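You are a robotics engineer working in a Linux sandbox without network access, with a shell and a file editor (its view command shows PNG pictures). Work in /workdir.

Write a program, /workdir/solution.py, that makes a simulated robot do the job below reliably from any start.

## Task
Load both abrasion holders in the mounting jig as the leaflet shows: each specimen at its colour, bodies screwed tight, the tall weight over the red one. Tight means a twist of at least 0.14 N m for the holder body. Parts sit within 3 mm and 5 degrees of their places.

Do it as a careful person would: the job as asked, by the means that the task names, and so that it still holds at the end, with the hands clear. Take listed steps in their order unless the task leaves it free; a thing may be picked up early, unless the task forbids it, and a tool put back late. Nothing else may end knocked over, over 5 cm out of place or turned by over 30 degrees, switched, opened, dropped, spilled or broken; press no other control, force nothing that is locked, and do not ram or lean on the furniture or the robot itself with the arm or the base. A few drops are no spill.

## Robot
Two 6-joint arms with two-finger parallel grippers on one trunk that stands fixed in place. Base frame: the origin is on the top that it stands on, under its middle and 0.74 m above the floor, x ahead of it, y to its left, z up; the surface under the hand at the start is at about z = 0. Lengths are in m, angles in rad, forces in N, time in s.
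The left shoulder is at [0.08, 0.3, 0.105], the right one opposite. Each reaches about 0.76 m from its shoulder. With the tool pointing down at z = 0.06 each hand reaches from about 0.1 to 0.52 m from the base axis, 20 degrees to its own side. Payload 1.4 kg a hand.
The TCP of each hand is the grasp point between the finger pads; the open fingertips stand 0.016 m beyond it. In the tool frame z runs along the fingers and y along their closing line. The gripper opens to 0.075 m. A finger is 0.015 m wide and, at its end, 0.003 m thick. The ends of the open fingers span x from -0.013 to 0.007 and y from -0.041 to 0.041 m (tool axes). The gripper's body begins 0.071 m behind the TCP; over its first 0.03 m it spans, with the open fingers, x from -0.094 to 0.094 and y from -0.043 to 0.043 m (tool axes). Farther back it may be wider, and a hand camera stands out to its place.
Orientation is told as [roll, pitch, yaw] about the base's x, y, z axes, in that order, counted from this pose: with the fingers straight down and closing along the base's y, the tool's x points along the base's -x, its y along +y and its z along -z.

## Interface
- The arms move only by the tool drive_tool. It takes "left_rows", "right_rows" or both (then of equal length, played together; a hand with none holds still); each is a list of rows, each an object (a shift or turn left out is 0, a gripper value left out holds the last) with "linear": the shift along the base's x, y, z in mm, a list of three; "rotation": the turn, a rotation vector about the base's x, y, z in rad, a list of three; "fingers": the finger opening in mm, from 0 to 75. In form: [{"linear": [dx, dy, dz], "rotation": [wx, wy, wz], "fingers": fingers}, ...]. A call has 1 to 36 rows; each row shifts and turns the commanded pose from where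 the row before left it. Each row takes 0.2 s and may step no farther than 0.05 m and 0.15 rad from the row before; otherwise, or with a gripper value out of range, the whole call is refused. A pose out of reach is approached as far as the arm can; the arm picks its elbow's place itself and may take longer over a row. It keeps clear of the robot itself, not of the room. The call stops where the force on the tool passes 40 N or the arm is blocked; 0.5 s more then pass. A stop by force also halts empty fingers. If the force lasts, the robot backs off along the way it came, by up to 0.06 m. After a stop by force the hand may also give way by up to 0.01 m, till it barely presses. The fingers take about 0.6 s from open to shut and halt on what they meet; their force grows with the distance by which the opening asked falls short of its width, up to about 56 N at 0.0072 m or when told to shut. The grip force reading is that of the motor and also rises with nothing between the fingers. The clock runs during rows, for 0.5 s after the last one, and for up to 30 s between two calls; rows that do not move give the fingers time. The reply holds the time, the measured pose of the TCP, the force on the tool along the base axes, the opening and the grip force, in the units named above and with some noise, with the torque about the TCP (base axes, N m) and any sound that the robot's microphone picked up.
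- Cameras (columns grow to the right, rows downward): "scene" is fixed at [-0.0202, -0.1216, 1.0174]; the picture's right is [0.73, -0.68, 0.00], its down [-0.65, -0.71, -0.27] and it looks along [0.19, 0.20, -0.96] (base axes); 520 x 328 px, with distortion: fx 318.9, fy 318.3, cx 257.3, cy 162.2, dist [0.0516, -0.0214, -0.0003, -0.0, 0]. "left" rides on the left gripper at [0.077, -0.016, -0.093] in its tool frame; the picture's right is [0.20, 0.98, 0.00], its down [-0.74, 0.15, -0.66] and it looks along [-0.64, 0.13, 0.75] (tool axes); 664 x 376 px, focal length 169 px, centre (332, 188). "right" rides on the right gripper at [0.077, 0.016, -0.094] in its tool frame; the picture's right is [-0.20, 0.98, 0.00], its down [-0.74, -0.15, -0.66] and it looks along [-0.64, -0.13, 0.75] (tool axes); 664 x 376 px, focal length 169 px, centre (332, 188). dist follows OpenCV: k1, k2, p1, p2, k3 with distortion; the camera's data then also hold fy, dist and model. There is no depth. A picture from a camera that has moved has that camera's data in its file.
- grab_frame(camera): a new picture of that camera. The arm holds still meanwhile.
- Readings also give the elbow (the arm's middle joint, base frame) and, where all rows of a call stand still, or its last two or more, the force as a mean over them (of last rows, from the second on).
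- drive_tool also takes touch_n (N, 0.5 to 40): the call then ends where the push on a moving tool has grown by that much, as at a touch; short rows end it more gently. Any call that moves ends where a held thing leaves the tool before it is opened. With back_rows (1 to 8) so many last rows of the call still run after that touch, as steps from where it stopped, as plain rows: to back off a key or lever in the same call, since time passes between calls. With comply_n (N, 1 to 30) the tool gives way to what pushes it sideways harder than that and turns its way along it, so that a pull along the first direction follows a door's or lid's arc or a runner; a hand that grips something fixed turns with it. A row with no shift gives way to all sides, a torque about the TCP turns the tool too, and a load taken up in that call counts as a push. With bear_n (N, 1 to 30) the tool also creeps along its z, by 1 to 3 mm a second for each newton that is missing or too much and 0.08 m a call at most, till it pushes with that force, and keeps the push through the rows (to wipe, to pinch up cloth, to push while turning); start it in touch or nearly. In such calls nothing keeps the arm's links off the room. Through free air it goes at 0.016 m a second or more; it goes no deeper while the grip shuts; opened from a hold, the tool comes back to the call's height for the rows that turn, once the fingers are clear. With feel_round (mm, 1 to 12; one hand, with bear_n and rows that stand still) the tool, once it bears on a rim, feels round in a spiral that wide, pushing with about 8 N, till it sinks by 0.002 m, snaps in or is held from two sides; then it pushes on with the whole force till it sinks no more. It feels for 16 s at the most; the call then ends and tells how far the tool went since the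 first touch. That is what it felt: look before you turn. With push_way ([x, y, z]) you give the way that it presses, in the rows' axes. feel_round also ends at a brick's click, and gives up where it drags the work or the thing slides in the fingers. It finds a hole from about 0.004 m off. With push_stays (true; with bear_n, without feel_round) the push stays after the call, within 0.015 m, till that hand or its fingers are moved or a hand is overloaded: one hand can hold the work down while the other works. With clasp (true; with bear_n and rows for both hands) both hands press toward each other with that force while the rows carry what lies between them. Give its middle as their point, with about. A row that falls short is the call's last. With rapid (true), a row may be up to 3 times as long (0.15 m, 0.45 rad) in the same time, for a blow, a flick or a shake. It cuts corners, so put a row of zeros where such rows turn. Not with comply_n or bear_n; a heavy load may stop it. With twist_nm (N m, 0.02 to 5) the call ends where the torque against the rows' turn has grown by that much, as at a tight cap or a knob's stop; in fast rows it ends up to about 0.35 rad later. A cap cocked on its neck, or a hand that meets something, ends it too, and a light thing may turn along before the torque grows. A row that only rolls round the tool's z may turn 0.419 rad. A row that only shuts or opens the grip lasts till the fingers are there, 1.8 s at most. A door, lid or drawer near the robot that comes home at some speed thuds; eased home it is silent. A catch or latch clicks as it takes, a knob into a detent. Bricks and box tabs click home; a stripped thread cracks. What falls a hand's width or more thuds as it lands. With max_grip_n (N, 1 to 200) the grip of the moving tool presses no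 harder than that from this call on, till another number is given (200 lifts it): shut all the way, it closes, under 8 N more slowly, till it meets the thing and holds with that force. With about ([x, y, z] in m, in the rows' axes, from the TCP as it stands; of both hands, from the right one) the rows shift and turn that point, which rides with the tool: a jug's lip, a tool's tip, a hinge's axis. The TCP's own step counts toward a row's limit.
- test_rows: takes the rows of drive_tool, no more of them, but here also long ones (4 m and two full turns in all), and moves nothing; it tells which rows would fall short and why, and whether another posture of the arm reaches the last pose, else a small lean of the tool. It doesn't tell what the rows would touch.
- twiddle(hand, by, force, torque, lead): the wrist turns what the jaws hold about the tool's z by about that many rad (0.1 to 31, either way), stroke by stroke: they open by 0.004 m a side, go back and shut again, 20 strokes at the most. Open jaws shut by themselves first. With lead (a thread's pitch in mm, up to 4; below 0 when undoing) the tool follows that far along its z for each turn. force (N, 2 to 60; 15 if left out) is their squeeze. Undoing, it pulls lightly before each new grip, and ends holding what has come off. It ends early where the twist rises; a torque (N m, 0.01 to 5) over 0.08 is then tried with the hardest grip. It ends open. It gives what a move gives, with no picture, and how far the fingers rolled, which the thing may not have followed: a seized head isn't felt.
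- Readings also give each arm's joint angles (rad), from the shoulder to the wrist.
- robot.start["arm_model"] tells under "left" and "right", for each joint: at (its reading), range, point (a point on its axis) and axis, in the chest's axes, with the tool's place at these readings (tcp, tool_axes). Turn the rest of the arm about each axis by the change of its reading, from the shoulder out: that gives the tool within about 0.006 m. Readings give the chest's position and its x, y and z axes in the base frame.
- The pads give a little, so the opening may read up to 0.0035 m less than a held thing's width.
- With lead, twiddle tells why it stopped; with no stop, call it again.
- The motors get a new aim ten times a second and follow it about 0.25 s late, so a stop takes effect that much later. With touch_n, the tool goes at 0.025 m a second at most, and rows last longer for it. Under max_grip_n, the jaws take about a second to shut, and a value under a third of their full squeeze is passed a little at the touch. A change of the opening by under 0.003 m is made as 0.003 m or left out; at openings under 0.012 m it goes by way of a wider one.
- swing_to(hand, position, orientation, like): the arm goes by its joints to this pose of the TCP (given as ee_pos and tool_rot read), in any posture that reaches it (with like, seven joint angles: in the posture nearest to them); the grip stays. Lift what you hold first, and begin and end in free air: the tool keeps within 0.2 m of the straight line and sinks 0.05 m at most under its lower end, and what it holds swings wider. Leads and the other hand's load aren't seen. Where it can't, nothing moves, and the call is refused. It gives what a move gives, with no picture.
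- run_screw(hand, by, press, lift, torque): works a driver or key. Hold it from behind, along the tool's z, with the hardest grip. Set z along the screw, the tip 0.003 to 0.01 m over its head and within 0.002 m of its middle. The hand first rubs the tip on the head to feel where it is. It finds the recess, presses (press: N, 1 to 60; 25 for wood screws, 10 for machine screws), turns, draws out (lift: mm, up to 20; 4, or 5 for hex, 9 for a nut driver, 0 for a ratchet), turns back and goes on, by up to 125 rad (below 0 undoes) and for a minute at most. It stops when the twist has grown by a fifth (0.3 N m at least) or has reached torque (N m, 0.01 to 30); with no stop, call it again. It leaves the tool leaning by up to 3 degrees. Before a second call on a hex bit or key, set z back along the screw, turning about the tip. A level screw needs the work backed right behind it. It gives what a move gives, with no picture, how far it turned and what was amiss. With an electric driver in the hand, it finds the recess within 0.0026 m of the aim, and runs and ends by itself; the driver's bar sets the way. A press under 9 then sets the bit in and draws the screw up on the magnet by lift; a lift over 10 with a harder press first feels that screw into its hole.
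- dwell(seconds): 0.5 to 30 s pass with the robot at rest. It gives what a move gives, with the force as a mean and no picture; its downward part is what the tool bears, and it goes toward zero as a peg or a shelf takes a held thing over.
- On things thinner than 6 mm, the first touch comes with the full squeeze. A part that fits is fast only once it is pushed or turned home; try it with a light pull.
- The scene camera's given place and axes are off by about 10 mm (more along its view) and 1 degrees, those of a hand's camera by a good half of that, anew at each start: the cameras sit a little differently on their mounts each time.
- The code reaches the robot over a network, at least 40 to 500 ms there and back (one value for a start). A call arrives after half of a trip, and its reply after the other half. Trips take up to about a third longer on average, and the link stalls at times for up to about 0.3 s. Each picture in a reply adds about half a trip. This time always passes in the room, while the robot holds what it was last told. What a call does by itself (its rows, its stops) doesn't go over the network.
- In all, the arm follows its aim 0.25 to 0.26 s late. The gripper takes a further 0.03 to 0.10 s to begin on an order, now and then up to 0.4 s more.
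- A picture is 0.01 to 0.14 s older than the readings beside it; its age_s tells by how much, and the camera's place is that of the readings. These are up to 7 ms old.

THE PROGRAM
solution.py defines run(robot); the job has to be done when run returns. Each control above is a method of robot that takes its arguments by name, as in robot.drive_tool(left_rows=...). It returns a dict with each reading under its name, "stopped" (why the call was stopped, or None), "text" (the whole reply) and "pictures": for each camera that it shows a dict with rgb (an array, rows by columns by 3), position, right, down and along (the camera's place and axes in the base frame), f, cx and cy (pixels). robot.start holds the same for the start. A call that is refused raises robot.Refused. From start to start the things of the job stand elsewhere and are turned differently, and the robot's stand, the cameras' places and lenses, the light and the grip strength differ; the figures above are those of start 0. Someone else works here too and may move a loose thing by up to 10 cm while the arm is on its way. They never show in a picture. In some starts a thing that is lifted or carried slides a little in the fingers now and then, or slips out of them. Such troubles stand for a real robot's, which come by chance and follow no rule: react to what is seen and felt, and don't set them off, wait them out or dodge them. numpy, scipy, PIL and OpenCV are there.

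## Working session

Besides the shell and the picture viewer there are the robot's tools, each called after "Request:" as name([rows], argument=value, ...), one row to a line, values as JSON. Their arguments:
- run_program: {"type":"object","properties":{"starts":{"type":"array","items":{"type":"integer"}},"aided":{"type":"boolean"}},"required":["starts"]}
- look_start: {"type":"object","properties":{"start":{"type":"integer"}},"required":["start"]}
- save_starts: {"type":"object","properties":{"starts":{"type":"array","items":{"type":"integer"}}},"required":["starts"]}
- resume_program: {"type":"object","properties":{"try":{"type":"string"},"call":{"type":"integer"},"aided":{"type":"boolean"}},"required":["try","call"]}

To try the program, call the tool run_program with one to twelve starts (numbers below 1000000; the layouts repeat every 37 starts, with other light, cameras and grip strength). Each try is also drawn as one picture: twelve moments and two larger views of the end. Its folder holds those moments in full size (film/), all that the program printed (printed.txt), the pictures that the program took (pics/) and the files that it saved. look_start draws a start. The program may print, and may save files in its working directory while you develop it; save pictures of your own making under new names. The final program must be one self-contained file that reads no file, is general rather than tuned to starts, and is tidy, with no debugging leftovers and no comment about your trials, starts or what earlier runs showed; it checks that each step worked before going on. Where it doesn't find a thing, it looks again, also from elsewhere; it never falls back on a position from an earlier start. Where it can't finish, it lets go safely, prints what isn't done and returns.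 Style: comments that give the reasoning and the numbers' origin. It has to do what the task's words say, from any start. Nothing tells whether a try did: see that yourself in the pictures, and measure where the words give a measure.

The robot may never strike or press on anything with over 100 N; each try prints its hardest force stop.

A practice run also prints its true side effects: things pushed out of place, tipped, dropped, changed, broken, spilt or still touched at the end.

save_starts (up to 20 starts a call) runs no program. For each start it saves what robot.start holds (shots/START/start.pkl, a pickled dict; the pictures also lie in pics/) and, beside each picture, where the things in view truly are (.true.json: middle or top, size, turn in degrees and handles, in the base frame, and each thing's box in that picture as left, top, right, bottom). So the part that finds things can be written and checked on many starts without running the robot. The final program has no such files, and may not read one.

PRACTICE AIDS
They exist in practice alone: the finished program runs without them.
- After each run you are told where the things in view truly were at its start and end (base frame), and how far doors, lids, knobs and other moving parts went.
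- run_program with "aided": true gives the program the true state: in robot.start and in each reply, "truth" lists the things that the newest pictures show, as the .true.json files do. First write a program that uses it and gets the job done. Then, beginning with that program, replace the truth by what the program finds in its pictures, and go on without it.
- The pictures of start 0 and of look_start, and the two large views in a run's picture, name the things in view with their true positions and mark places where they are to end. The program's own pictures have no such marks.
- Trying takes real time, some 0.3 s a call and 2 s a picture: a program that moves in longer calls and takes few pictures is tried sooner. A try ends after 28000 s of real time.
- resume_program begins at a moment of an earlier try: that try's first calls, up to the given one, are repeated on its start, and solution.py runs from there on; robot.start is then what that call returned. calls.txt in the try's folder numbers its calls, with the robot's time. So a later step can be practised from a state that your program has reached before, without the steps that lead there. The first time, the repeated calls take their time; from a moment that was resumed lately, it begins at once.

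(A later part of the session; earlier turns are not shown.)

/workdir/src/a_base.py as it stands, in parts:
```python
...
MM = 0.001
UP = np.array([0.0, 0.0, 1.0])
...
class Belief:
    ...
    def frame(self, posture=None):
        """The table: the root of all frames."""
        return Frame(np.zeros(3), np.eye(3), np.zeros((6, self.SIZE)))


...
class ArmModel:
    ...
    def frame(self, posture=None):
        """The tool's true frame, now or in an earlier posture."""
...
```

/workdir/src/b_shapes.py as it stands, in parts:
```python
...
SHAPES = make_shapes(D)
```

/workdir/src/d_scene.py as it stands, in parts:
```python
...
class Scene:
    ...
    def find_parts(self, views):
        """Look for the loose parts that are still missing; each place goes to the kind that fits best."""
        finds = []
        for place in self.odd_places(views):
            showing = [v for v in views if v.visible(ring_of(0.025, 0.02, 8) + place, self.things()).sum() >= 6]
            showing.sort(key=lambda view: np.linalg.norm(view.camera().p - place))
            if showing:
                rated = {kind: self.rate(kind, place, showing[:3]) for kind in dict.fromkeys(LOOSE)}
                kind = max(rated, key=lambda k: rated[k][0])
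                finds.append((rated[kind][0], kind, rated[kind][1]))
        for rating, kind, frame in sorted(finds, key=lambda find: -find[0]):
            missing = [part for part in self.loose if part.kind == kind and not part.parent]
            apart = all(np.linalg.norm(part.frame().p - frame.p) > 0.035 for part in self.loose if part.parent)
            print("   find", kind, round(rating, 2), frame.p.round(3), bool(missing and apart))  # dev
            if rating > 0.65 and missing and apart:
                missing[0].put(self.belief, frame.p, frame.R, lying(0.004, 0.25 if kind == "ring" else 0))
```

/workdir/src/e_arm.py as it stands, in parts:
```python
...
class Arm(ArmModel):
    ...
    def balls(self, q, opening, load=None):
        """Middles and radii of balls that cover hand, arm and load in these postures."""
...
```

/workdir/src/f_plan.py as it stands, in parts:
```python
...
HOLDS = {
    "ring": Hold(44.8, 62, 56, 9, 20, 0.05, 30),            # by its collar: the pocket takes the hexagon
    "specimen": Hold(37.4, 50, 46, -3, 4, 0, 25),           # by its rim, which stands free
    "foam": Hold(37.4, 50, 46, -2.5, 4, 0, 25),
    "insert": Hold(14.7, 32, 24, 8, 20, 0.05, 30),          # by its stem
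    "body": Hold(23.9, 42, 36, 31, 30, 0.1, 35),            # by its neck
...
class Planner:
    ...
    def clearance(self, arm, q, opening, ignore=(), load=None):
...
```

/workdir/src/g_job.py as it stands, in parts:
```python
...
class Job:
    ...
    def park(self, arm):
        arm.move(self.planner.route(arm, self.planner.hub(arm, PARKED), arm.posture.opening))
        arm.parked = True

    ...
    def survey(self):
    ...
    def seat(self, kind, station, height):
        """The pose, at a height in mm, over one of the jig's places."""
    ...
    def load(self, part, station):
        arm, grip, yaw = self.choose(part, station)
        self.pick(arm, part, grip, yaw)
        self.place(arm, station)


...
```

```bash
cd /workdir && cat src/e_arm.py src/f_plan.py
```

```text
from d_scene import *  # dev


# ---------------------------------------------------------------------------- moving an arm

class Trouble(Exception):
    """A step didn't go as planned."""


class Arm(ArmModel):
    """Drives one arm in joint space, making up for the friction of its soft joints.

    A joint comes to rest short of its aim by a band (friction, against the way it last moved)
    plus a droop (gravity). Both are learnt from the readings and added to the next aim.
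    """

    # From ramps of the aim against the readings: half the width of each joint's dead band, and
    # how far from the wanted place a joint may stick after it has broken loose.
    BAND = np.array([5, 13, 10, 7, 7, 9]) * 1e-3
    SLIP = np.array([2, 5, 3.5, 2, 1.7, 2.5]) * 1e-3
    STIFFNESS = np.array([80, 80, 80, 10, 10, 10.0])     # N m per rad

    def __init__(self, robot, name, belief):
        super().__init__(name, robot.start, belief)
        self.robot, self.reply = robot, robot.start
        self.aim = self.posture.q.copy()
        self.droop, self.band = np.zeros(6), self.BAND.copy()
        self.held = None

    def note(self, q):
        """Take in new joint readings: the gears' play is taken up within about 3 mrad."""
        moved = q - self.posture.q
        self.belief.fade(self.drift, np.exp(-np.abs(moved) / 0.2 - np.abs(moved).max()), self.DRIFT)
        self.posture = self.posture._replace(q=q, side=(self.posture.side + moved / 0.003).clip(-1, 1))

    def call(self, control, **arguments):
        self.reply = getattr(self.robot, control)(**arguments)
        # The tool's pose is read more steadily than the joints, so these are reckoned from it.
        self.note(self.chain.inverse(*self.read_pose(self.reply), self.posture.q)[0])
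        self.posture = self.posture._replace(opening=self.reply[self.name + "_gripper_width"])
        return self.reply

    def look(self):
        picture = self.robot.grab_frame(camera=self.name)["pictures"][self.name]
        R = camera_axes(picture) @ self.mount[1].T
        self.note(self.chain.inverse(picture["position"] - R @ self.mount[0], R, self.posture.q)[0])
        return View(picture, self.posture)

    def drive(self, aims, rest=2, fingers=None, **options):
        """Send the joints' aims, one a row, and let the arm settle for so many rows."""
        aims = np.clip(aims, self.chain.limits[:, 0] + 0.005, self.chain.limits[:, 1] - 0.005)
        p, R, _, _ = self.chain.forward(np.vstack([self.aim, aims]))
        rows = []
        for shift, w in zip(np.diff(p, axis=0), turn_of(R[1:] @ np.swapaxes(R[:-1], 1, 2))):
            parts = int(max(np.linalg.norm(shift) / 0.049, np.linalg.norm(w) / 0.149)) + 1     # a row's limits
            rows += [{"linear": (shift / MM / parts).tolist(), "rotation": (w / parts).tolist()} for _ in range(parts)]
        rows += [{"linear": [0, 0, 0]} for _ in range(rest)]
        if fingers is not None:
            rows[0]["fingers"] = float(np.clip(fingers / MM, 0, 75))
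        self.aim = aims[-1].copy()
        for first in range(0, len(rows), 36):
            reply = self.call("drive_tool", **{self.name + "_rows": rows[first:first + 36]}, **options)
            short = [key for key in reply if "out of reach" in key]
            if reply["stopped"] or short:
                # The robot has dropped the rest of the rows and now aims at about where it is.
                self.aim = self.posture.q.copy()
                raise Trouble(f"the {self.name} arm was stopped: {reply['stopped'] or reply[short[0]]}")

    def synchronise(self):
        """Rows are steps from the robot's last aim; an absolute move in free air tells that aim."""
        p, R, _, _ = self.chain.forward(self.posture.q)
        self.aim = self.posture.q.copy()
        angles = Rotation.from_matrix(R @ FINGERS_DOWN).as_euler("xyz")
        self.call("swing_to", hand=self.name, position=p.tolist(), orientation=angles.tolist())

    def lead(self, q):
        """By how much the aim has to lead the joints to carry the load, friction aside."""
        load = self.chain.torques(q, self.posture.payload) - self.chain.torques(q)
        return self.droop - load / self.STIFFNESS

    def move(self, path, pace=1.0, rest=2, free=True, **options):
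        """Go through the postures of a path. Only in free air can the lags be learnt."""
        start, aims = self.posture.q, []
        lag, way = self.aim - start - self.lead(start), np.zeros(6)
        for goal in path:
            p, R, _, _ = self.chain.forward(np.linspace(start, goal, 9))
            size = max(np.linalg.norm(np.diff(p, axis=0), axis=1).max() / 0.03,
                       np.linalg.norm(turn_of(R[1:] @ np.swapaxes(R[:-1], 1, 2)), axis=1).max() / 0.11)
            way = np.sign(goal - start) * (np.abs(goal - start) > 4e-4)
            lag = np.where(way, self.band * way, lag)
            steps = np.linspace(start, goal, int(8 * size / pace) + 2)[1:]
            aims += list(steps + self.lead(steps) + lag)
            start = goal
        before = self.posture.q
        self.drive(aims, rest, **options)
        if free:
            miss = (start - self.posture.q) * np.abs(way)
            if np.abs(start - before).max() > 0.06:     # another posture: mostly the droop is new
                self.droop += 0.5 * miss
                self.band += 0.1 * miss * way
            else:
                stuck = np.abs(self.posture.q - before) < 0.3 * np.abs(start - before)
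                miss = np.where(stuck, way * np.maximum(np.abs(miss), 0.003), miss)
                self.droop += 0.35 * miss
                self.band += 0.35 * miss * way
            self.band = self.band.clip(0.3 * self.BAND, 2.2 * self.BAND)

    def line(self, p, R):
        """Postures along the straight line from the tool's true pose to this one."""
        tool = self.frame()
        share = np.linspace(0, 1, int(np.linalg.norm(p - tool.p) / 0.02) + 2)[1:, None]
        path, room = self.reach(tool.p + share * (p - tool.p), turn(share * turn_of(R @ tool.R.T)) @ tool.R, self.posture.q)
        if room.min() < 0:
            raise Trouble(f"the {self.name} arm can't reach there")
        return path

    def dip(self, q, depth):
        """The posture in which the shoulder alone has lowered the tool by that much."""
        p, _, points, axes = self.chain.forward(q)
        return q + np.eye(6)[1] * depth / -np.cross(axes[1], p - points[1])[2]

    def settle(self, p, R, point, within, gap=0.0, tries=9):
        """Bring the tool to a pose, or to where a dip by gap will take it there.

        The tolerances (sideways, height, lean, yaw) hold at the given point. As every joint that
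        breaks loose adds an error of its own, only the most promising set of joints is moved.
        Returns whether the tool stood within the tolerances already, and whether it does now.
        """
        sets = np.array([[(k >> j) & 1 for j in range(6)] for k in range(1, 64)], bool)
        for attempt in range(tries + 1):
            goal, room = self.reach(p, R, self.posture.q)
            if room < 0:
                raise Trouble(f"the {self.name} arm can't reach there")
            _, _, points, axes = self.truly(self.posture._replace(q=goal))
            M = np.vstack([np.cross(axes, point - points).T, axes.T])
            if gap:
                # The shoulder's arc is exact, so a miss along it costs nothing but height.
                M[[0, 1, 3, 4, 5]] -= np.outer(M[[0, 1, 3, 4, 5], 1], M[2] / M[2, 1])
            M /= np.array(within)[[0, 0, 1, 2, 2, 3], None]
            miss = M @ (self.dip(goal, -gap) - self.posture.q)
            good = max(np.hypot(*miss[:2]), abs(miss[2]), np.hypot(*miss[3:5]), abs(miss[5])) < 1
            print("      settle", self.name, np.round(miss * np.array(within)[[0, 0, 1, 2, 2, 3]] * 1000, 1))  # dev
            if good or attempt == tries:
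                return good and attempt == 0, good
            A = M * sets[:, None]
            steps = np.linalg.solve(np.swapaxes(A, 1, 2) @ A + 1e-3 * np.eye(6), (miss @ A)[..., None])[..., 0]
            cost = ((steps @ M.T - miss) ** 2).sum(1) + 0.5 * ((A * self.SLIP) ** 2).sum((1, 2))
            self.move([self.posture.q + steps[cost.argmin()]], rest=3)

    def relax(self):
        """Take the push off whatever the tool touches, without moving it."""
        self.drive([self.posture.q + self.lead(self.posture.q)], rest=1)

    def fingers(self, opening, force=200):
        self.drive([self.aim], rest=3, fingers=opening, max_grip_n=force)

    def balls(self, q, opening, load=None):
        """Middles and radii of balls that cover hand, arm and load in these postures."""
        p, R, points, _ = self.truly(self.posture._replace(q=q))
        hand = [(x, side * (opening / MM + thick) / 2, z, thick / 2) for side in (1, -1)
                for z, thick, far, n in ((14.6, 2.8, -6, 3), (8, 4, -11, 3), (0, 5.5, -17, 4), (-10, 7.4, -24, 4),
                                         (-22, 12, -32, 4), (-36, 18, -40, 3), (-54, 25, -45, 3))
                for x in np.linspace(6.5 - thick / 2, far + thick / 2, n)]
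        hand += [(x, y, -90, 21) for x in (-73, -40, -7) for y in (-42, -14, 14, 42)]
        hand += [(-44, 0, -130, 42), (-44, 0, -170, 48), (40, 0, -108, 22), (*(self.mount[0] / MM + [5, 0, -8]), 24)]
        hand = np.array(hand) * MM
        if load is not None:
            hand = np.vstack([hand, np.c_[load, np.zeros(len(load))]])
        links = [points[..., a, :] + share * (points[..., a + 1, :] - points[..., a, :])
                 for a in (1, 2) for share in (0.2, 0.4, 0.6, 0.8, 1.0)]
        middles = np.concatenate([hand[:, :3] @ np.swapaxes(R, -1, -2) + p[..., None, :], np.stack(links, -2)], -2)
        return middles, np.r_[hand[:, 3], np.full(len(links), 0.048)]
from e_arm import *  # dev


# ---------------------------------------------------------------------------- planning

# How each kind is held: its width there, the fingers' opening on the way in and out, the height
# of the fingertips over its underside (all mm), the squeeze (N), its mass (kg), and how far it
# is lifted straight up (mm).
Hold = namedtuple("Hold", "width wide narrow tips force mass lift")
HOLDS = {
    "ring": Hold(44.8, 62, 56, 9, 20, 0.05, 30),            # by its collar: the pocket takes the hexagon
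    "specimen": Hold(37.4, 50, 46, -3, 4, 0, 25),           # by its rim, which stands free
    "foam": Hold(37.4, 50, 46, -2.5, 4, 0, 25),
    "insert": Hold(14.7, 32, 24, 8, 20, 0.05, 30),          # by its stem
    "body": Hold(23.9, 42, 36, 31, 30, 0.1, 35),            # by its neck
    "spindle": Hold(17, 32, 28, 39, 25, 0.05, 35),          # by its collar
    "low weight": Hold(53.6, 72, 68, 5, 200, 0.33, 35),
    "tall weight": Hold(53.6, 72, 68, 9, 200, 0.52, 40),
}
TILTS = np.array([0, 0.12, 0.24, 0.36, 0.48, 0.6, 0.72])


def grip_for(kind, tilt, yaw=0.0):
    """The pose in the tool of a level part that is taken with the fingers leaning by tilt."""
    R = (turn([0, -tilt, 0]) @ FINGERS_DOWN).T @ about_z(yaw)
    # The part's axis runs through the middle of the fingers' ends, which are 12 mm wide and
    # 16 mm beyond the TCP; tilted, it keeps toward their lower corner, where they reach deepest.
    return np.array([0.002 * np.sin(tilt), 0, 0.016]) - R @ UP * HOLDS[kind].tips * MM, R


def tool_pose(grip, p, R):
    """Where the tool has to be for the part that it holds to have the pose (p, R)."""
    tool = R @ np.swapaxes(grip[1], -1, -2)
    return p - apply(tool, grip[0]), tool


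class Planner:
    """Chooses postures and paths that keep clear of the things, the mast and the other arm."""

    def __init__(self, scene, arms):
        self.scene, self.arms = scene, arms

    def clearance(self, arm, q, opening, ignore=(), load=None):
        middles, radii = arm.balls(q, opening, load)
        gaps = middles[..., 2] - radii
        mast = np.hypot(middles[..., 0], middles[..., 1]) - radii
        gaps = np.minimum(gaps, np.minimum(mast - 0.04, np.maximum(mast - 0.06, gaps - 0.06)))
        for other in self.arms:
            # The arms' feet are 0.1 m high; of the arm's own foot only the hand has to keep clear.
            foot = np.linalg.norm(middles[..., :2] - other.chain.foot[:2], axis=-1) - 0.055
            foot = np.maximum(foot, middles[..., 2] - 0.15) - radii
            gaps = np.minimum(gaps, np.where((other is arm) & (radii > 0.045), 1, foot))
            if other is not arm:
                theirs, sizes = other.balls(other.posture.q, 0.075)
                for middle, size in zip(theirs[sizes > 0.023], sizes[sizes > 0.023]):
                    gaps = np.minimum(gaps, np.linalg.norm(middles - middle, axis=-1) - radii - size - 0.03)
        for thing in self.scene.things():
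            if thing not in ignore and thing.parent not in self.arms:
                frame = thing.frame()
                local = (middles - frame.p) @ frame.R
                beyond = np.maximum(thing.shape.corners.min(0) - local, local - thing.shape.corners.max(0))
                near = beyond.max(-1) - radii < 0.04
                # The leaflet is found by its colour alone, to about 8 mm.
                doubt = 0.008 if thing is self.scene.leaflet else 0
                gap = thing.shape.distance(local[near]) - np.broadcast_to(radii, near.shape)[near] - doubt
                gaps[near] = np.minimum(gaps[near], gap)
        return gaps.min(-1)

    def stances(self, arm, kind, grip, p, R, rise, opening, ignore):
        """For each grip the cost of the best way to stand over a place, and the part's axes then.

        The tool has to get straight down by rise to the pose (p, R) of the part, which may be
        turned by any angle that its symmetry allows.
        """
        count = 6 if kind == "ring" else 24
        turned = R @ about_z(np.arange(count) * 2 * np.pi / count)
        at, tool = tool_pose((grip[0][:, None], grip[1][:, None]), p, turned)
        heights = np.array([0, 0.3, 0.65, 1])[:, None, None, None] * rise * UP
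        q, room = arm.reach(at + heights, tool)
        room = room.min(0)
        able = room > 0.05
        cost = np.full(able.shape, np.inf)
        if able.any():
            q = q[:, able]
            gap = self.clearance(arm, q, opening, ignore).min(0)
            lean = np.arccos(np.clip(-tool[..., 2, 2], -1, 1))[able]
            # Wanted: 15 mm of room, joints off their limits, an arm that isn't stretched (the
            # elbow's angle is 0 then), upright fingers and a wrist that is little rolled.
            cost[able] = np.where(gap > 0.002, 3 * (1 - gap / 0.015).clip(0) ** 2 + 2 * (1 - room[able] / 0.2).clip(0) ** 2
                                  + 2 * (0.8 - q[0, :, 2]).clip(0) + 2 * lean ** 2 + 0.2 * q[0, :, 5] ** 2, np.inf)
        return cost.min(1), turned[cost.argmin(1)]

    def hub(self, arm, bearing, radius=0.2, z=0.23, tilt=0.3):
        """A posture with the hand drawn in, well above all parts; bearing counts outward."""
        heading = about_z(bearing * np.sign(arm.chain.foot[1]))
        return arm.chain.inverse(arm.chain.foot + heading @ [radius, 0, z], heading @ turn([0, -tilt, 0]) @ FINGERS_DOWN)[0]

    def route(self, arm, goal, opening, load=None):
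        """A path in joint space: straight if that is clear, else raised or drawn in on the way."""
        def ways_out(q):
            hub = np.r_[q[0], self.hub(arm, 0)[1:5], q[5]]
            raised = [q - np.eye(6)[1] * angle for angle in (0, 0.1, 0.22, 0.4)]
            return np.array(raised + [r + share * (hub - r) for r in raised[::2] for share in (0.3, 0.6)] + [hub])

        def gaps(a, b):
            steps = int(np.abs(b - a)[..., :5].max() / 0.04) + 3
            return self.clearance(arm, np.linspace(a, b, min(steps, 30)), opening, load=load)

        start = arm.posture.q
        first, last = ways_out(start), ways_out(goal)
        leave, arrive = gaps(start, first), gaps(goal, last)
        # The ends may be as close as they are; between them the lag of the joints asks for 20 mm.
        short = [(np.minimum(g[0], 0.02) - g.min(0)).clip(0) for g in (leave, arrive)]
        between = gaps(*np.broadcast_arrays(first[:, None], last[None])).min(0)
        length = (np.abs(first - start).max(1)[:, None] + np.abs(first[:, None] - last).max(2) + np.abs(last - goal).max(1))
        cost = 300 * (short[0][:, None] + short[1] + (0.02 - between).clip(0)) + length
        i, j = np.unravel_index(cost.argmin(), cost.shape)
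        if between[i, j] < min(0.004, leave[0, 0], arrive[0, 0]) - 1e-4:
            raise Trouble(f"the {arm.name} arm has no free way there")
        return [q for q, needed in ((first[i], i), (last[j], j), (goal, True)) if needed]
```

```bash
cd /workdir && cat src/g_job.py tmp/m1.py dev/harness.py dev/build.py dev/tools.py tmp/show.py
```

```text
from f_plan import *  # dev


# ---------------------------------------------------------------------------- the job

# Where each kind belongs, in mm over the underside of the ring (the ring itself: over the
# pocket's floor): the height of its underside when it is home, and when it meets what guides it.
Seat = namedtuple("Seat", "home entry")
SEATS = {
    "ring": Seat(0, 5.8),
    "specimen": Seat(1.6, 19),
    "foam": Seat(3.6, 18.5),
    "insert": Seat(6.6, 16),
    "body": Seat(10, 16),
    "spindle": Seat(27, 54),
    "low weight": Seat(81, 122),
    "tall weight": Seat(81, 122),
}
SURVEY = ((1.1, 0.2, 0.23, 0.3), (0.45, 0.2, 0.23, 0.3), (-0.15, 0.2, 0.23, 0.3), (-0.65, 0.2, 0.23, 0.3),
          (-1.1, 0.2, 0.23, 0.3), (-1.1, 0.17, 0.16, 0), (-0.35, 0.17, 0.16, 0), (0.5, 0.17, 0.16, 0))
PARKED = 0.9


class Job:
    def __init__(self, robot):
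        self.belief = Belief()
        self.arms = [Arm(robot, name, self.belief) for name in ("left", "right")]
        self.scene = Scene(self.belief, self.arms)
        self.planner = Planner(self.scene, self.arms)
        self.stacks = [[], []]      # what has been put at each of the jig's two places

    # ------------------------------------------------------------------------ getting about

    def travel(self, arm, goal, opening=None):
        for other in self.arms:
            if other is not arm and not other.parked:
                self.park(other)
        load = None
        if arm.held:
            load = arm.held.shape.corners[::3] @ arm.held.R.T + arm.held.p
        path = self.planner.route(arm, goal, max(arm.posture.opening, opening or 0), load)
        arm.parked = False
        arm.move(path, rest=4, fingers=opening)

    def park(self, arm):
        arm.move(self.planner.route(arm, self.planner.hub(arm, PARKED), arm.posture.opening))
        arm.parked = True

    def look(self, arm, *things):
        """Take a picture, place the camera by jig and board, and tell which of the things it shows."""
        view = arm.look()
        for plate in (self.scene.jig, self.scene.board):
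            if plate.parent:
                self.scene.locate(view, plate)
        return view, [self.scene.locate(view, thing) for thing in things]

    # ------------------------------------------------------------------------ the survey

    def wake(self, arm):
        """Lift the hand straight over the spindles that it may straddle, then draw it in."""
        p, R, _, _ = arm.chain.forward(arm.posture.q)
        away = p - arm.chain.foot
        bearing = np.arctan2(away[1], away[0])
        for tilt in (0.3, 0.45, 0.15, 0.6, 0):
            leaning = turn(about_z(bearing) @ [0, -tilt, 0]) @ R
            if arm.chain.room(arm.chain.inverse(np.r_[p[:2], 0.18], leaning, arm.posture.q)[0]) > 0.05:
                break
        arm.move(arm.line(np.r_[p[:2], 0.18], leaning))
        arm.synchronise()
        arm.move([self.planner.hub(arm, bearing * np.sign(arm.chain.foot[1])), self.planner.hub(arm, PARKED)])
        arm.parked = True

    def measure_fingers(self, view):
        for finger in view.hand[:2]:
            fit = view.fit(finger)
            if fit.quality > 0.4:
                view.accept(fit)

    def survey(self):
        scene, views = self.scene, []
        for arm in self.arms:
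            self.wake(arm)
        for arm in self.arms:
            own = []
            for pose, opening in zip(SURVEY, (75, 50, 25, 25, 50, 25, 25, 75)):
                arm.move([self.planner.hub(arm, *pose)], rest=4, fingers=opening * MM)
                own.append(arm.look())
                self.measure_fingers(own[-1])
            arm.move([self.planner.hub(arm, PARKED)])
            first = scene.find_plate(scene.jig, own)
            if not first:
                raise Trouble("the jig isn't found")
            for view in sorted(own, key=lambda view: np.abs(view.posture.q - first.posture.q).sum()):
                scene.recall(view)
            views += own
        if not scene.find_plate(scene.board, views):
            raise Trouble("the board isn't found")
        scene.stock_board()
        for view in views:
            scene.recall(view)
        scene.find_leaflet(views)
        scene.find_parts(views)
        for arm in self.arms:
            self.belief.reset(arm.drift, arm.DRIFT)

    # ------------------------------------------------------------------------ one part

    def seat(self, kind, station, height):
        """The pose, at a height in mm, over one of the jig's places."""
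        if kind == "ring":
            base = self.scene.jig.frame()
            return base.p + base.R @ np.array([110 * station - 55, 8, 11 + height]) * MM, base.R
        under = self.stacks[station][-1] if kind in ("spindle", "low weight", "tall weight") else self.stacks[station][0]
        ring, guide = self.stacks[station][0].frame(), under.frame()
        up = guide.R[:, 2]
        return guide.p + up * (ring.p[2] + height * MM - guide.p[2]), ring.R

    def choose(self, part, station):
        """The arm and the grip that suit both the part's place and its seat."""
        kind, hold, seat = part.kind, HOLDS[part.kind], SEATS[part.kind]
        pairs = [grip_for(kind, tilt, yaw) for tilt in TILTS for yaw in (np.radians([0, 15, 30, 45]) if kind == "ring" else [0])]
        grips = tuple(np.array(column) for column in zip(*pairs))
        frame, best = part.frame(), (np.inf,)
        low = max(seat.home, 19) if kind in ("specimen", "foam") else seat.home
        for arm in self.arms:
            take, turned = self.planner.stances(arm, kind, grips, frame.p, frame.R, hold.lift * MM, hold.wide * MM, [part])
            give, _ = self.planner.stances(arm, kind, grips, *self.seat(kind, station, low), (seat.entry + 20 - low) * MM,
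                                           hold.narrow * MM, self.stacks[station])
            i = (take + give).argmin()
            if take[i] + give[i] < best[0]:
                best = take[i] + give[i], arm, pairs[i], yaw_of(frame.R.T @ turned[i]), take[i], give[i], TILTS[i * len(TILTS) // len(pairs)]
        print("  choose", kind, station, best[0], best[1:] and (best[1].name, np.round(best[4:], 2)))  # dev
        if len(best) == 1:
            raise Trouble(f"no arm can take the {kind} to its place")
        return best[1:4]

    def pick(self, arm, part, grip, yaw):
        hold = HOLDS[part.kind]

        def pose(rise):
            frame = part.frame()
            return tool_pose(grip, frame.p + rise * UP, about_z(yaw_of(frame.R) + yaw))

        self.travel(arm, arm.reach(*pose(hold.lift * MM))[0], hold.wide * MM)
        for rise in (hold.lift * MM, 0.012):
            if rise < hold.lift * MM:
                arm.move(arm.line(*pose(rise)), pace=0.5, rest=3)
            view, (seen,) = self.look(arm, part)
            if not seen:
                raise Trouble(f"the {part.kind} isn't where it was")
        arm.move(arm.line(*pose(0.003)), pace=0.4, rest=3)
        arm.settle(*pose(0), part.frame().p + UP * hold.tips * MM, (0.0012, 0.0014, 0.03, 0.06))
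        self.look(arm, part)
        arm.fingers(0, hold.force)
        print("   gripped", part.kind, arm.posture.opening, arm.reply[arm.name + "_finger_force"])  # dev
        if abs(arm.posture.opening - hold.width * MM) > 0.005:
            arm.fingers(hold.wide * MM)
            raise Trouble(f"the fingers didn't close on the {part.kind}")
        self.take_hold(arm, part)
        tool = arm.frame()
        arm.move(arm.line(tool.p + hold.lift * MM * UP, tool.R), pace=0.5, rest=3)
        self.look(arm, part)

    def take_hold(self, arm, part):
        part.hand_over(arm, [0.001, 0.0003, 0.001, 0.008, 0.02, 0.03 * (part.kind == "ring")])
        # Closing has brought the gripped place to the middle between the fingers.
        part.p[1] -= (part.p + part.R @ UP * (HOLDS[part.kind].tips + 4) * MM)[1]
        arm.held = part
        arm.posture = arm.posture._replace(payload=HOLDS[part.kind].mass)

    def in_hand(self, arm):
        tool, own = arm.frame(), arm.held.frame()
        return (own.p - tool.p) @ tool.R, tool.R.T @ own.R

    def height(self, part, station):
        """How high (mm) the part is over its station's floor."""
        return (part.frame().p - self.seat(part.kind, station, 0)[0])[2] / MM

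    def place(self, arm, station):
        part, stack = arm.held, self.stacks[station]
        kind, hold, seat = part.kind, HOLDS[part.kind], SEATS[part.kind]
        disc = kind in ("specimen", "foam")
        low = seat.entry if disc else seat.home
        p, R = self.seat(kind, station, low)
        cost, turned = self.planner.stances(arm, kind, tuple(g[None] for g in self.in_hand(arm)), p, R,
                                            (seat.entry + 20 - low) * MM, hold.narrow * MM, stack)
        if np.isinf(cost[0]):
            raise Trouble(f"the {kind} can't be brought to its place as it is held")
        yaw = yaw_of(R.T @ turned[0])

        def pose(height):
            p, R = self.seat(kind, station, height)
            return tool_pose(self.in_hand(arm), p, about_z(yaw_of(R) + yaw))

        self.travel(arm, arm.reach(*pose(seat.entry + 20))[0])
        self.look(arm, part, *stack[-1:])
        arm.move(arm.line(*pose(seat.entry + 8)), pace=0.4, rest=3)
        for _ in range(4):
            self.look(arm, part)
            already, _ = arm.settle(*pose(seat.entry), self.seat(kind, station, seat.entry)[0],
                                    (0.0005, 0.003, 0.025, 0.025 if kind == "ring" else 0.2), gap=0.006)
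            if already:
                break
        depth = (self.height(part, station) - seat.entry + (0 if disc else 4)) * MM
        arm.move([arm.dip(arm.posture.q, depth + 0.002)], pace=0.15, rest=3, free=False)
        print("   dipped", kind, self.height(part, station), (part.frame().p - self.seat(kind, station, 0)[0])[:2] / MM)  # dev
        if not disc:
            tool = arm.frame()
            arm.move(arm.line(tool.p - (self.height(part, station) - seat.home + 6) * MM * UP, tool.R), pace=0.2, rest=3, free=False)
            print("   pressed", kind, self.height(part, station), (part.frame().p - self.seat(kind, station, 0)[0])[:2] / MM)  # dev
        self.look(arm, part)
        arm.posture = arm.posture._replace(payload=0.0)
        arm.relax()
        arm.fingers(hold.narrow * MM)
        arm.held = None
        if disc:
            part.put(stack[0], [0, 0, seat.home * MM], np.eye(3), [5e-4, 5e-4, 0.002, 0.05, 0.05, 0])
        elif kind == "ring":
            part.put(self.scene.jig, np.array([110 * station - 55, 8, 11]) * MM, np.eye(3), [0.001, 0.001, 0.001, 0.02, 0.02, 0.04])
        else:
            part.put(stack[0], [0, 0, seat.home * MM], np.eye(3), [5e-4, 5e-4, 0.003, 0.02, 0.02, 0])
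        stack.append(part)
        tool = arm.frame()
        arm.move(arm.line(tool.p + (seat.entry + 20 - low) * MM * UP, tool.R), pace=0.5, rest=3)
        self.belief.loosen(stack[0].entries, lying(0.001, 0.02))
        self.look(arm, *dict.fromkeys([stack[0], part]))
        print("   placed", kind, self.height(part, station), (part.frame().p - self.seat(kind, station, 0)[0])[:2] / MM, turn_of(part.frame().R @ about_z(-yaw_of(part.frame().R))))  # dev

    def load(self, part, station):
        arm, grip, yaw = self.choose(part, station)
        self.pick(arm, part, grip, yaw)
        self.place(arm, station)


def run(robot):
    job = Job(robot)
    job.survey()
VERBOSE=True
np.set_printoptions(precision=3,suppress=True,linewidth=200)
def run(robot):
    import os; print(os.getcwd(),os.path.exists('/workdir/NOTES.md'))
    job=Job(robot); job.survey(); S=job.scene
    for kind in('ring','specimen','foam','insert'):
        parts={'specimen':S.specimens,'foam':S.foams}.get(kind) or sorted([p for p in S.loose if p.kind==kind],key=lambda p:-p.frame().p[1])
        for s in(0,1):
            print('==',kind,s,len(LOG)); job.load(parts[s],s)
    for a in job.arms: job.park(a)
_run = run
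def run(robot):
    import pickle, time, traceback
    log = []
    def slim(r):
        r = dict(r)
        if r.get('pictures'):
            r['pictures'] = {c: {**P, 'rgb': cv2.imencode('.png', P['rgb'])[1]} for c, P in r['pictures'].items()}
        return r
    class Logged:
        start, Refused = robot.start, robot.Refused
        def __getattr__(self, name):
            def call(**k):
                try:
                    r = getattr(robot, name)(**k)
                except robot.Refused as e:
                    log.append((name, k, str(e))); raise
                log.append((name, k, slim(r))); return r
            return call
    global LOG
    LOG = log
    t0 = time.time()
    try:
        _run(Logged())
    except BaseException:
        print(traceback.format_exc())
    print('calls', len(log), 'pictures', sum(n == 'grab_frame' for n, _, _ in log), 'real %.0fs cpu %.0fs' % (time.time() - t0, time.process_time()))
    pickle.dump((slim(robot.start), log), open('log.pkl', 'wb'))
import sys,glob,re
main=sys.argv[1] if len(sys.argv)>1 else None
src=''
for f in sorted(glob.glob('/workdir/src/[a-z]_*.py')):
    t=open(f).read()
    t=re.sub(r'^from [a-z]_\w+ import \*.*\n','',t,flags=re.M)
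    if main=='final': t=''.join(l for l in t.splitlines(True) if not l.rstrip().endswith('# dev'))
    src+=t
if main!='final':
    if main: src+='\n\n'+open(main).read()
    src+='\n\n'+open('/workdir/dev/harness.py').read()
open('/workdir/solution.py','w').write(src); compile(src,'solution.py','exec'); print(len(src.splitlines()),'lines')
import sys; sys.path[:0]=['/workdir/src','/workdir/dev']
import pickle,time
from util import mont
from c_vision import *
np.set_printoptions(precision=3,suppress=True,linewidth=200)
def load_old(run,belief=None):
    st,log=pickle.load(open(run+'/log.pkl','rb')); B=belief or Belief()
    arms={h:ArmModel(h,st,B) for h in('left','right')}; V=[]; last=st; truth={}
    side={h:np.zeros(6) for h in arms}; q={h:arms[h].posture.q for h in arms}
    for h,n,qc,r in log:
        if 'left_ee_pos' in r:
            last=r; q2,_=arms[h].chain.inverse(*arms[h].read_pose(r)); side[h]=(side[h]+(q2-q[h])/0.003).clip(-1,1); q[h]=q2
        for c,P in r.get('pictures',{}).items():
            a=arms[c]; R=camera_axes(P)@a.mount[1].T; qq,_=a.chain.inverse(P['position']-R@a.mount[0],R)
            v=View(P,Posture(a,qq,side[c].copy(),last[c+'_gripper_width'],0.0)); v.rgb=P['rgb']; v.truth=r.get('truth'); V.append(v)
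    return st,B,arms,V
def overlay(v,things,k=2,others=None,im=None,col=(255,0,255),gam=1):
    if im is None: im=cv2.resize((255*(v.image.clip(0,255)/255)**gam).astype('u1'),None,fx=k,fy=k,interpolation=cv2.INTER_CUBIC)
    for t in things:
        P,_=v.edges(t,t.frame(v.posture),v.camera(),[o for o in (things if others is None else others) if o not in v.hand])
        for p in v.project(P): cv2.circle(im,tuple(np.round(((p+.5)*k-.5)*16).astype(int)),10 if k<3 else 16,col,-1,cv2.LINE_AA,4)
    return im
def crop(v,t,half=45,k=5,others=(),gam=1,draw=True,z=None):
    c=v.camera(); f=t.frame(v.posture); mid=f.p+f.R@(t.shape.corners.max(0)+t.shape.corners.min(0))/2
    u=v.project((mid-c.p)@c.R); im=overlay(v,[t] if draw else [],k,others,gam=gam); im=np.pad(im,((half*k,)*2,(half*k,)*2,(0,0)))
    x,y=(u.clip(0,v.size-1)*k).astype(int); return np.ascontiguousarray(im[y:y+2*half*k,x:x+2*half*k][::-1,::-1])
def text(im,s,y=14): cv2.putText(im,s,(3,y),0,0.45,(255,0,0),1,cv2.LINE_AA); return im
KIND={'holder ring':'ring','holder insert':'insert','holder body':'body','low loading weight':'low weight','tall loading weight':'tall weight','holder spindle':'spindle','foam disc':'foam','red specimen disc':'specimen','blue specimen disc':'specimen','specimen board':'board'}
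def true_things(st,V):
    T=[]
    for lst in [st.get('truth')]+[v.truth for v in V]:
        for t in lst or []:
            if not any(t['name']==u['name'] and np.linalg.norm(np.subtract(t['centre'],u['centre']))<0.01 for u in T): T.append(t)
    return T
def seed_things(B,T,sig=0.0004):
    out=[]
    for t in T:
        if t['name'] in KIND:
            th=Thing(KIND[t['name']],B); th.name=t['name']; k=th.kind
            th.put(B,[*t['centre'][:2],t['foot_top_z'][0]],about_z(np.radians(t['yaw'])),[sig,sig,0,0,0,{'ring':0.3,'board':0.01}.get(k,0)]); out.append(th)
    return out
import sys,numpy as np,cv2
from PIL import Image
sys.path.insert(0,'tmp')
from mont import mont
# usage: show.py out cols scale files...
ims=[]
for f in sys.argv[4:]:
    i=np.array(Image.open(f).convert('RGB'))
    if i.shape[1]==664: i=i[::-1,::-1].copy()
    cv2.putText(i,f.split('/')[-1][:-4],(5,15),0,0.5,(255,0,0),1)
    ims.append(i)
mont(ims,int(sys.argv[2]),sys.argv[1],float(sys.argv[3]))
```

```bash
cd /workdir && ls runs runs/010_start0 runs/010_start0/pics | head -80; tail -40 runs/010_start0/printed.txt; cat runs/010_start0/calls.txt | tail -20
```

```text
runs:
002_start1
004_start0
005_start0
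006_start0
007_start0
008_start0
008_start1
008_start11
008_start15
008_start16
008_start21
008_start23
008_start24
008_start25
008_start29
008_start35
008_start9
009_start4
009_start7
010_start0

runs/010_start0:
calls.txt
film
film.png
log.pkl
pics
printed.txt
solution.py

runs/010_start0/pics:
000_left.json
000_left.png
000_right.json
000_right.png
000_scene.json
000_scene.png
010_left.json
010_left.png
013_left.json
013_left.png
015_left.json
015_left.png
018_left.json
018_left.png
020_left.json
020_left.png
023_left.json
023_left.png
025_left.json
025_left.png
028_left.json
028_left.png
031_right.json
031_right.png
034_right.json
034_right.png
037_right.json
037_right.png
039_right.json
039_right.png
042_right.json
042_right.png
044_right.json
044_right.png
047_right.json
047_right.png
049_right.json
049_right.png
054_left.json
054_left.png
056_left.json
056_left.png
060_left.json
060_left.png
064_left.json
064_left.png
   find low weight 0.41 [0.12  0.732 0.   ] False
   find low weight 0.39 [ 0.7   -0.364  0.   ] False
   find ring 0.39 [ 0.708 -0.304  0.   ] False
   find ring 0.37 [ 0.708 -0.232  0.   ] False
   find ring 0.36 [0.028 0.36  0.   ] False
   find ring 0.33 [ 0.696 -0.116  0.   ] False
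   find insert 0.32 [0.692 0.372 0.   ] False
   find ring 0.31 [ 0.    -0.076  0.   ] False
   find insert 0.29 [0.692 0.448 0.   ] False
   find ring 0.28 [0.024 0.732 0.   ] False
   find insert 0.26 [0.244 0.736 0.   ] False
   find ring 0.26 [0.32  0.736 0.   ] False
== ring 0 40
  choose ring 0 2.412115419850691 ('left', array([0.54, 1.87, 0.  ]))
      fit board 0.70 63 2.2 False
      fit ring 0.44 158 1.4 True
      fit board 0.69 53 2.1 False
      fit ring 0.43 152 1.6 True
      settle left [ 0.1 -0.1 -2.2 -0.5 -0.3  0.8]
      settle left [-0.3 -0.5  0.2  5.7 -5.4  0.8]
      fit board 0.72 47 1.8 False
      fit ring 0.46 148 1.5 True
   gripped ring 0.044 15.9
      fit board 0.70 58 0.9 False
      fit ring 0.45 126 1.7 True
Traceback (most recent call last):
  File "solution.py", line 1455, in run
    _run(Logged())
    ~~~~^^^^^^^^^^
  File "solution.py", line 1428, in run
    print('==',kind,s,len(LOG)); job.load(parts[s],s)
                                 ~~~~~~~~^^^^^^^^^^^^
  File "solution.py", line 1412, in load
    self.place(arm, station)
    ~~~~~~~~~~^^^^^^^^^^^^^^
  File "solution.py", line 1368, in place
    raise Trouble(f"the {kind} can't be brought to its place as it is held")
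<run_path>.Trouble: the ring can't be brought to its place as it is held

calls 50 pictures 20 real 79s cpu 19s
31 50.6 s grab_frame
32 53.1 s drive_tool
33 53.2 s grab_frame
34 55.5 s drive_tool
35 55.7 s grab_frame
36 58.8 s drive_tool
37 59.0 s grab_frame
38 62.2 s drive_tool
39 62.4 s grab_frame
40 64.6 s drive_tool
41 84.2 s drive_tool
42 84.5 s grab_frame
43 86.5 s drive_tool
44 86.6 s grab_frame
45 88.3 s drive_tool
46 89.8 s drive_tool
47 90.0 s grab_frame
48 92.8 s drive_tool
49 94.9 s drive_tool
50 95.1 s grab_frame
```

View /workdir/start0/pics/000_scene.png

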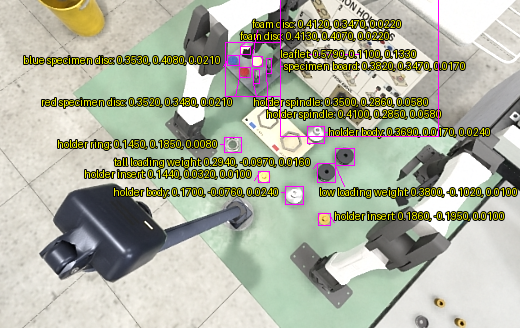

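```bash
cd /workdir && cat > dev/harness.py <<'EOF'
_run = run
LOG, OFFSET, LIVE = [], 0, None
def _pk():
    import pickle, sys, types
    m = types.ModuleType(__name__); m.__dict__.update(globals()); sys.modules.setdefault(__name__, m)
    for k, v in globals().items():
        if isinstance(v, type): setattr(sys.modules[__name__], k, v)
    return pickle
def checkpoint(job, label=''):
    pickle = _pk()
    class P(pickle.Pickler):
        def persistent_id(self, o):
            if o is LIVE: return 'robot'
            if isinstance(o, Shape): return ('shape', [k for k, v in SHAPES.items() if v is o][0])
            if isinstance(o, dict) and ('pictures' in o or 'stopped' in o): return ('reply', {k: v for k, v in o.items() if k not in ('pictures', 'truth')}.items().__iter__().__reduce__()[1][0])
            if isinstance(o, View): return 'none'
    n = len(LOG) + OFFSET
    P(open('ck_%d.pkl' % n, 'wb')).dump(job); print('== ck', n, label)
def restore(run, n):
    global OFFSET
    pickle = _pk(); OFFSET = n
    class U(pickle.Unpickler):
        def find_class(self, m, k): return globals()[k] if k in globals() and not m.startswith(('numpy', 'scipy', 'builtins')) else super().find_class(m, k)
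        def persistent_load(self, p): return LIVE if p == 'robot' else None if p == 'none' else SHAPES[p[1]] if p[0] == 'shape' else dict(p[1])
    return U(open('/workdir/runs/%s/ck_%d.pkl' % (run, n), 'rb')).load()
def truth(*names):
    for n, k, r in LOG[::-1]:
        if n == 'grab_frame':
            for t in r.get('truth') or []:
                if any(a in t['name'] for a in names): print('      TRUE', t['name'], {k: v for k, v in t.items() if k not in ('name', 'box', 'size', 'handles', 'boxes')})
            return
def run(robot):
    import pickle, time, traceback
    global LIVE
    log = LOG
    def slim(r):
        r = dict(r)
        if r.get('pictures'):
            r['pictures'] = {c: {**P, 'rgb': cv2.imencode('.png', P['rgb'])[1]} for c, P in r['pictures'].items()}
        return r
    class Logged:
        start, Refused = robot.start, robot.Refused
        def __getattr__(self, name):
            def call(**k):
                try:
                    r = getattr(robot, name)(**k)
                except robot.Refused as e:
                    log.append((name, k, str(e))); raise
                log.append((name, k, slim(r))); return r
            return call
    t0 = time.time(); LIVE = Logged()
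    try:
        _run(LIVE)
    except BaseException:
        print(traceback.format_exc())
    pickle.dump((slim(robot.start), log), open('log.pkl', 'wb'))
    print('calls', len(log), 'pictures', sum(n == 'grab_frame' for n, _, _ in log), 'real %.0fs cpu %.0fs' % (time.time() - t0, time.process_time()))
EOF
python - <<'EOF'
import re
f='/workdir/src/f_plan.py'; t=open(f).read()
t=t.replace('''    def clearance(self, arm, q, opening, ignore=(), load=None):
        middles, radii = arm.balls(q, opening, load)''','''    def clearance(self, arm, q, opening, handled=(), load=None):
        """The least distance of arm and load from all else; the fingers may meet what is handled."""
        middles, radii = arm.balls(q, opening, load)''')
t=t.replace('''            if thing not in ignore and thing.parent not in self.arms:''','''            if thing.parent not in self.arms:''')
t=t.replace('''                near = beyond.max(-1) - radii < 0.04
''','''                near = (beyond.max(-1) - radii < 0.04) & ((thing not in handled) | (radii > 0.007))
''')
t=t.replace("rise, opening, ignore):","rise, opening, handled):").replace("self.clearance(arm, q, opening, ignore)","self.clearance(arm, q, opening, handled)")
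t=t.replace('''    return np.array([0.002 * np.sin(tilt), 0, 0.016]) - R @ UP * HOLDS[kind].tips * MM, R''','''    return np.array([0.002 * np.sin(tilt), 0, 0.016]) - R @ UP * (HOLDS[kind].tips + 3 * np.sin(tilt)) * MM, R''')
open(f,'w').write(t)
f='/workdir/src/g_job.py'; t=open(f).read()
t=t.replace("hold.narrow * MM, self.stacks[station])","hold.narrow * MM, [self.scene.jig, *self.stacks[station]])")
t=t.replace("(seat.entry + 20 - low) * MM, hold.narrow * MM, stack)","(seat.entry + 20 - low) * MM, hold.narrow * MM, [self.scene.jig, *stack])")
open(f,'w').write(t)
f='/workdir/src/d_scene.py'; t=open(f).read()
t=t.replace('''            print("   find", kind,''','''            if rating > 0.5: print("   find", kind,''')
open(f,'w').write(t)
EOF
cat > tmp/m1.py <<'EOF'
VERBOSE=True
np.set_printoptions(precision=3,suppress=True,linewidth=200)
def run(robot):
    job=Job(robot); job.survey(); S=job.scene
    for kind in('ring','specimen','foam','insert'):
        parts={'specimen':S.specimens,'foam':S.foams}.get(kind) or sorted([p for p in S.loose if p.kind==kind],key=lambda p:-p.frame().p[1])
        for s in(0,1):
            checkpoint(job,(kind,s)); job.load(parts[s],s); truth(kind)
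    for a in job.arms: job.park(a)
    checkpoint(job,'end'); print('\n'*1500)
EOF
python dev/build.py tmp/m1.py
```

```text
1489 lines
```

Request:
run_program(starts=[0], aided=true)

```text
start 0: the program ran to its end; ended at 310 s after 197 calls; force stops 0; side effects: none; picture: runs/011_start0/film.png
truly, at the start (base frame, m): blue specimen disc middle [0.353, 0.408, 0.021], turned -91.0 degrees; foam disc middle [0.413, 0.407, 0.022], turned -91.0 degrees; holder insert middle [0.186, -0.195, 0.01], turned 155.0 degrees; holder spindle middle [0.35, 0.286, 0.058], turned -91.0 degrees; low loading weight middle [0.38, -0.102, 0.01], turned -99.0 degrees; holder ring middle [0.145, 0.185, 0.008], turned -128.0 degrees; red specimen disc middle [0.352, 0.348, 0.021], turned -91.0 degrees; foam disc middle [0.412, 0.347, 0.022], turned -91.0 degrees; holder insert middle [0.144, 0.032, 0.01], turned 72.0 degrees; holder spindle middle [0.41, 0.285, 0.058], turned -91.0 degrees; tall loading weight middle [0.294, -0.097, 0.016], turned -47.0 degrees; holder body middle [0.17, -0.076, 0.024], turned -55.0 degrees; holder body middle [0.369, 0.017, 0.024], turned 97.0 degrees; specimen board middle [0.382, 0.347, 0.017], turned -91.0 degrees; leaflet middle [0.579, 0.11, 0.133], turned -90.0 degrees
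truly, at the end (base frame, m): holder ring middle [0.29, 0.165, 0.02], turned 90.0 degrees; blue specimen disc middle [0.29, 0.165, 0.015], turned -134.0 degrees; foam disc middle [0.413, 0.405, 0.022], turned -91.0 degrees; holder insert middle [0.186, -0.195, 0.01], turned 155.0 degrees; holder spindle middle [0.35, 0.286, 0.058], turned -91.0 degrees; low loading weight middle [0.38, -0.102, 0.01], turned -99.0 degrees; holder ring middle [0.29, 0.055, 0.02], turned -150.0 degrees; red specimen disc middle [0.29, 0.055, 0.015], turned -165.0 degrees; foam disc middle [0.412, 0.347, 0.022], turned -91.0 degrees; holder insert middle [0.144, 0.032, 0.01], turned 72.0 degrees; holder spindle middle [0.41, 0.285, 0.058], turned -91.0 degrees; tall loading weight middle [0.294, -0.097, 0.016], turned -47.0 degrees; holder body middle [0.17, -0.076, 0.024], turned -55.0 degrees; holder body middle [0.369, 0.017, 0.024], turned 97.0 degrees; specimen board middle [0.382, 0.347, 0.017], turned -91.0 degrees; leaflet middle [0.579, 0.11, 0.133], turned -90.0 degrees
.1 -21.4  -9.7]
      settle left [  0.2  -0.3   0.9 -20.  -20.7  -6.7]
      settle left [  0.2  -0.3   0.9 -20.  -20.6  -7. ]
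      fit jig 0.72 170 1.8 True
      fit board 0.63 36 0.3 False
      fit specimen 0.52 39 1.3 True
      settle left [  0.4  -0.5   0.9 -19.9 -23.1  -8. ]
      settle left [ -1.5   1.3   1.2 -12.  -15.7  -8.5]
      settle left [  0.4  -0.5   1.1 -20.  -22.  -17.1]
      settle left [  0.1   0.1   0.9 -18.6 -22.4 -15.9]
      settle left [ -0.5   0.3   0.9 -17.3 -18.8 -15.5]
      settle left [ -0.1   0.4   0.7 -18.7 -19.9 -24.2]
      settle left [  0.    0.2   0.7 -19.4 -20.8 -22.1]
      settle left [ -0.    0.2   0.6 -19.5 -20.9 -22.1]
      settle left [  0.    0.1   0.6 -19.5 -21.  -22. ]
      settle left [ -0.2  -0.2   0.7 -18.7 -20.3 -12.6]
   dipped specimen 19.54931549916062 [0.251 0.15 ]
      fit jig 0.72 173 2.0 True
      fit board 0.64 34 0.8 False
      fit specimen 0.50 39 0.7 True
      fit jig 0.72 194 1.9 True
      fit board 0.58 55 1.4 False
      fit ring 0.47 114 0.7 True
      fit specimen 0.76 20 6.1 False
   placed specimen 1.5998334420162275 [ 0.019 -0.014] [0.009 0.012 0.   ]
      TRUE blue specimen disc {'centre': [0.29, 0.165, 0.015], 'yaw': -134.0, 'tilt': 0, 'foot_top_z': [0.014, 0.016]}
      TRUE red specimen disc {'centre': [0.29, 0.055, 0.015], 'yaw': -165.0, 'tilt': 0, 'foot_top_z': [0.014, 0.016]}
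      TRUE specimen board {'centre': [0.382, 0.347, 0.017], 'yaw': -91.0, 'tilt': 0, 'foot_top_z': [0.0, 0.034]}
== ck 188 ('foam', 0)
  choose foam 0 0.48496068185192287 ('left', array([0.48, 0.  , 0.  ]))
      fit board 0.59 83 1.1 False
      fit foam 0.70 54 1.3 True
      fit board 0.63 78 2.6 False
      fit foam 0.59 54 1.4 True
      settle left [ 0.7 -1.1 -2.7 -3.5  1.4 -5.5]
      settle left [-1.1 -0.2 -0.4 -0.3  4.4 -6.6]
      fit board 0.60 73 1.2 False
      fit foam 0.61 53 1.1 True
   gripped foam 0.0316 4.9
Traceback (most recent call last):
  File "solution.py", line 1485, in run
    _run(LIVE)
    ~~~~^^^^^^
  File "solution.py", line 1428, in run
    checkpoint(job,(kind,s)); job.load(parts[s],s); truth(kind)
                              ~~~~~~~~^^^^^^^^^^^^
  File "solution.py", line 1412, in load
    self.pick(arm, part, grip, yaw)
    ~~~~~~~~~^^^^^^^^^^^^^^^^^^^^^^
  File "solution.py", line 1339, in pick
    raise Trouble(f"the fingers didn't close on the {part.kind}")
<run_path>.Trouble: the fingers didn't close on the foam

calls 197 pictures 60 real 320s cpu 29s
```

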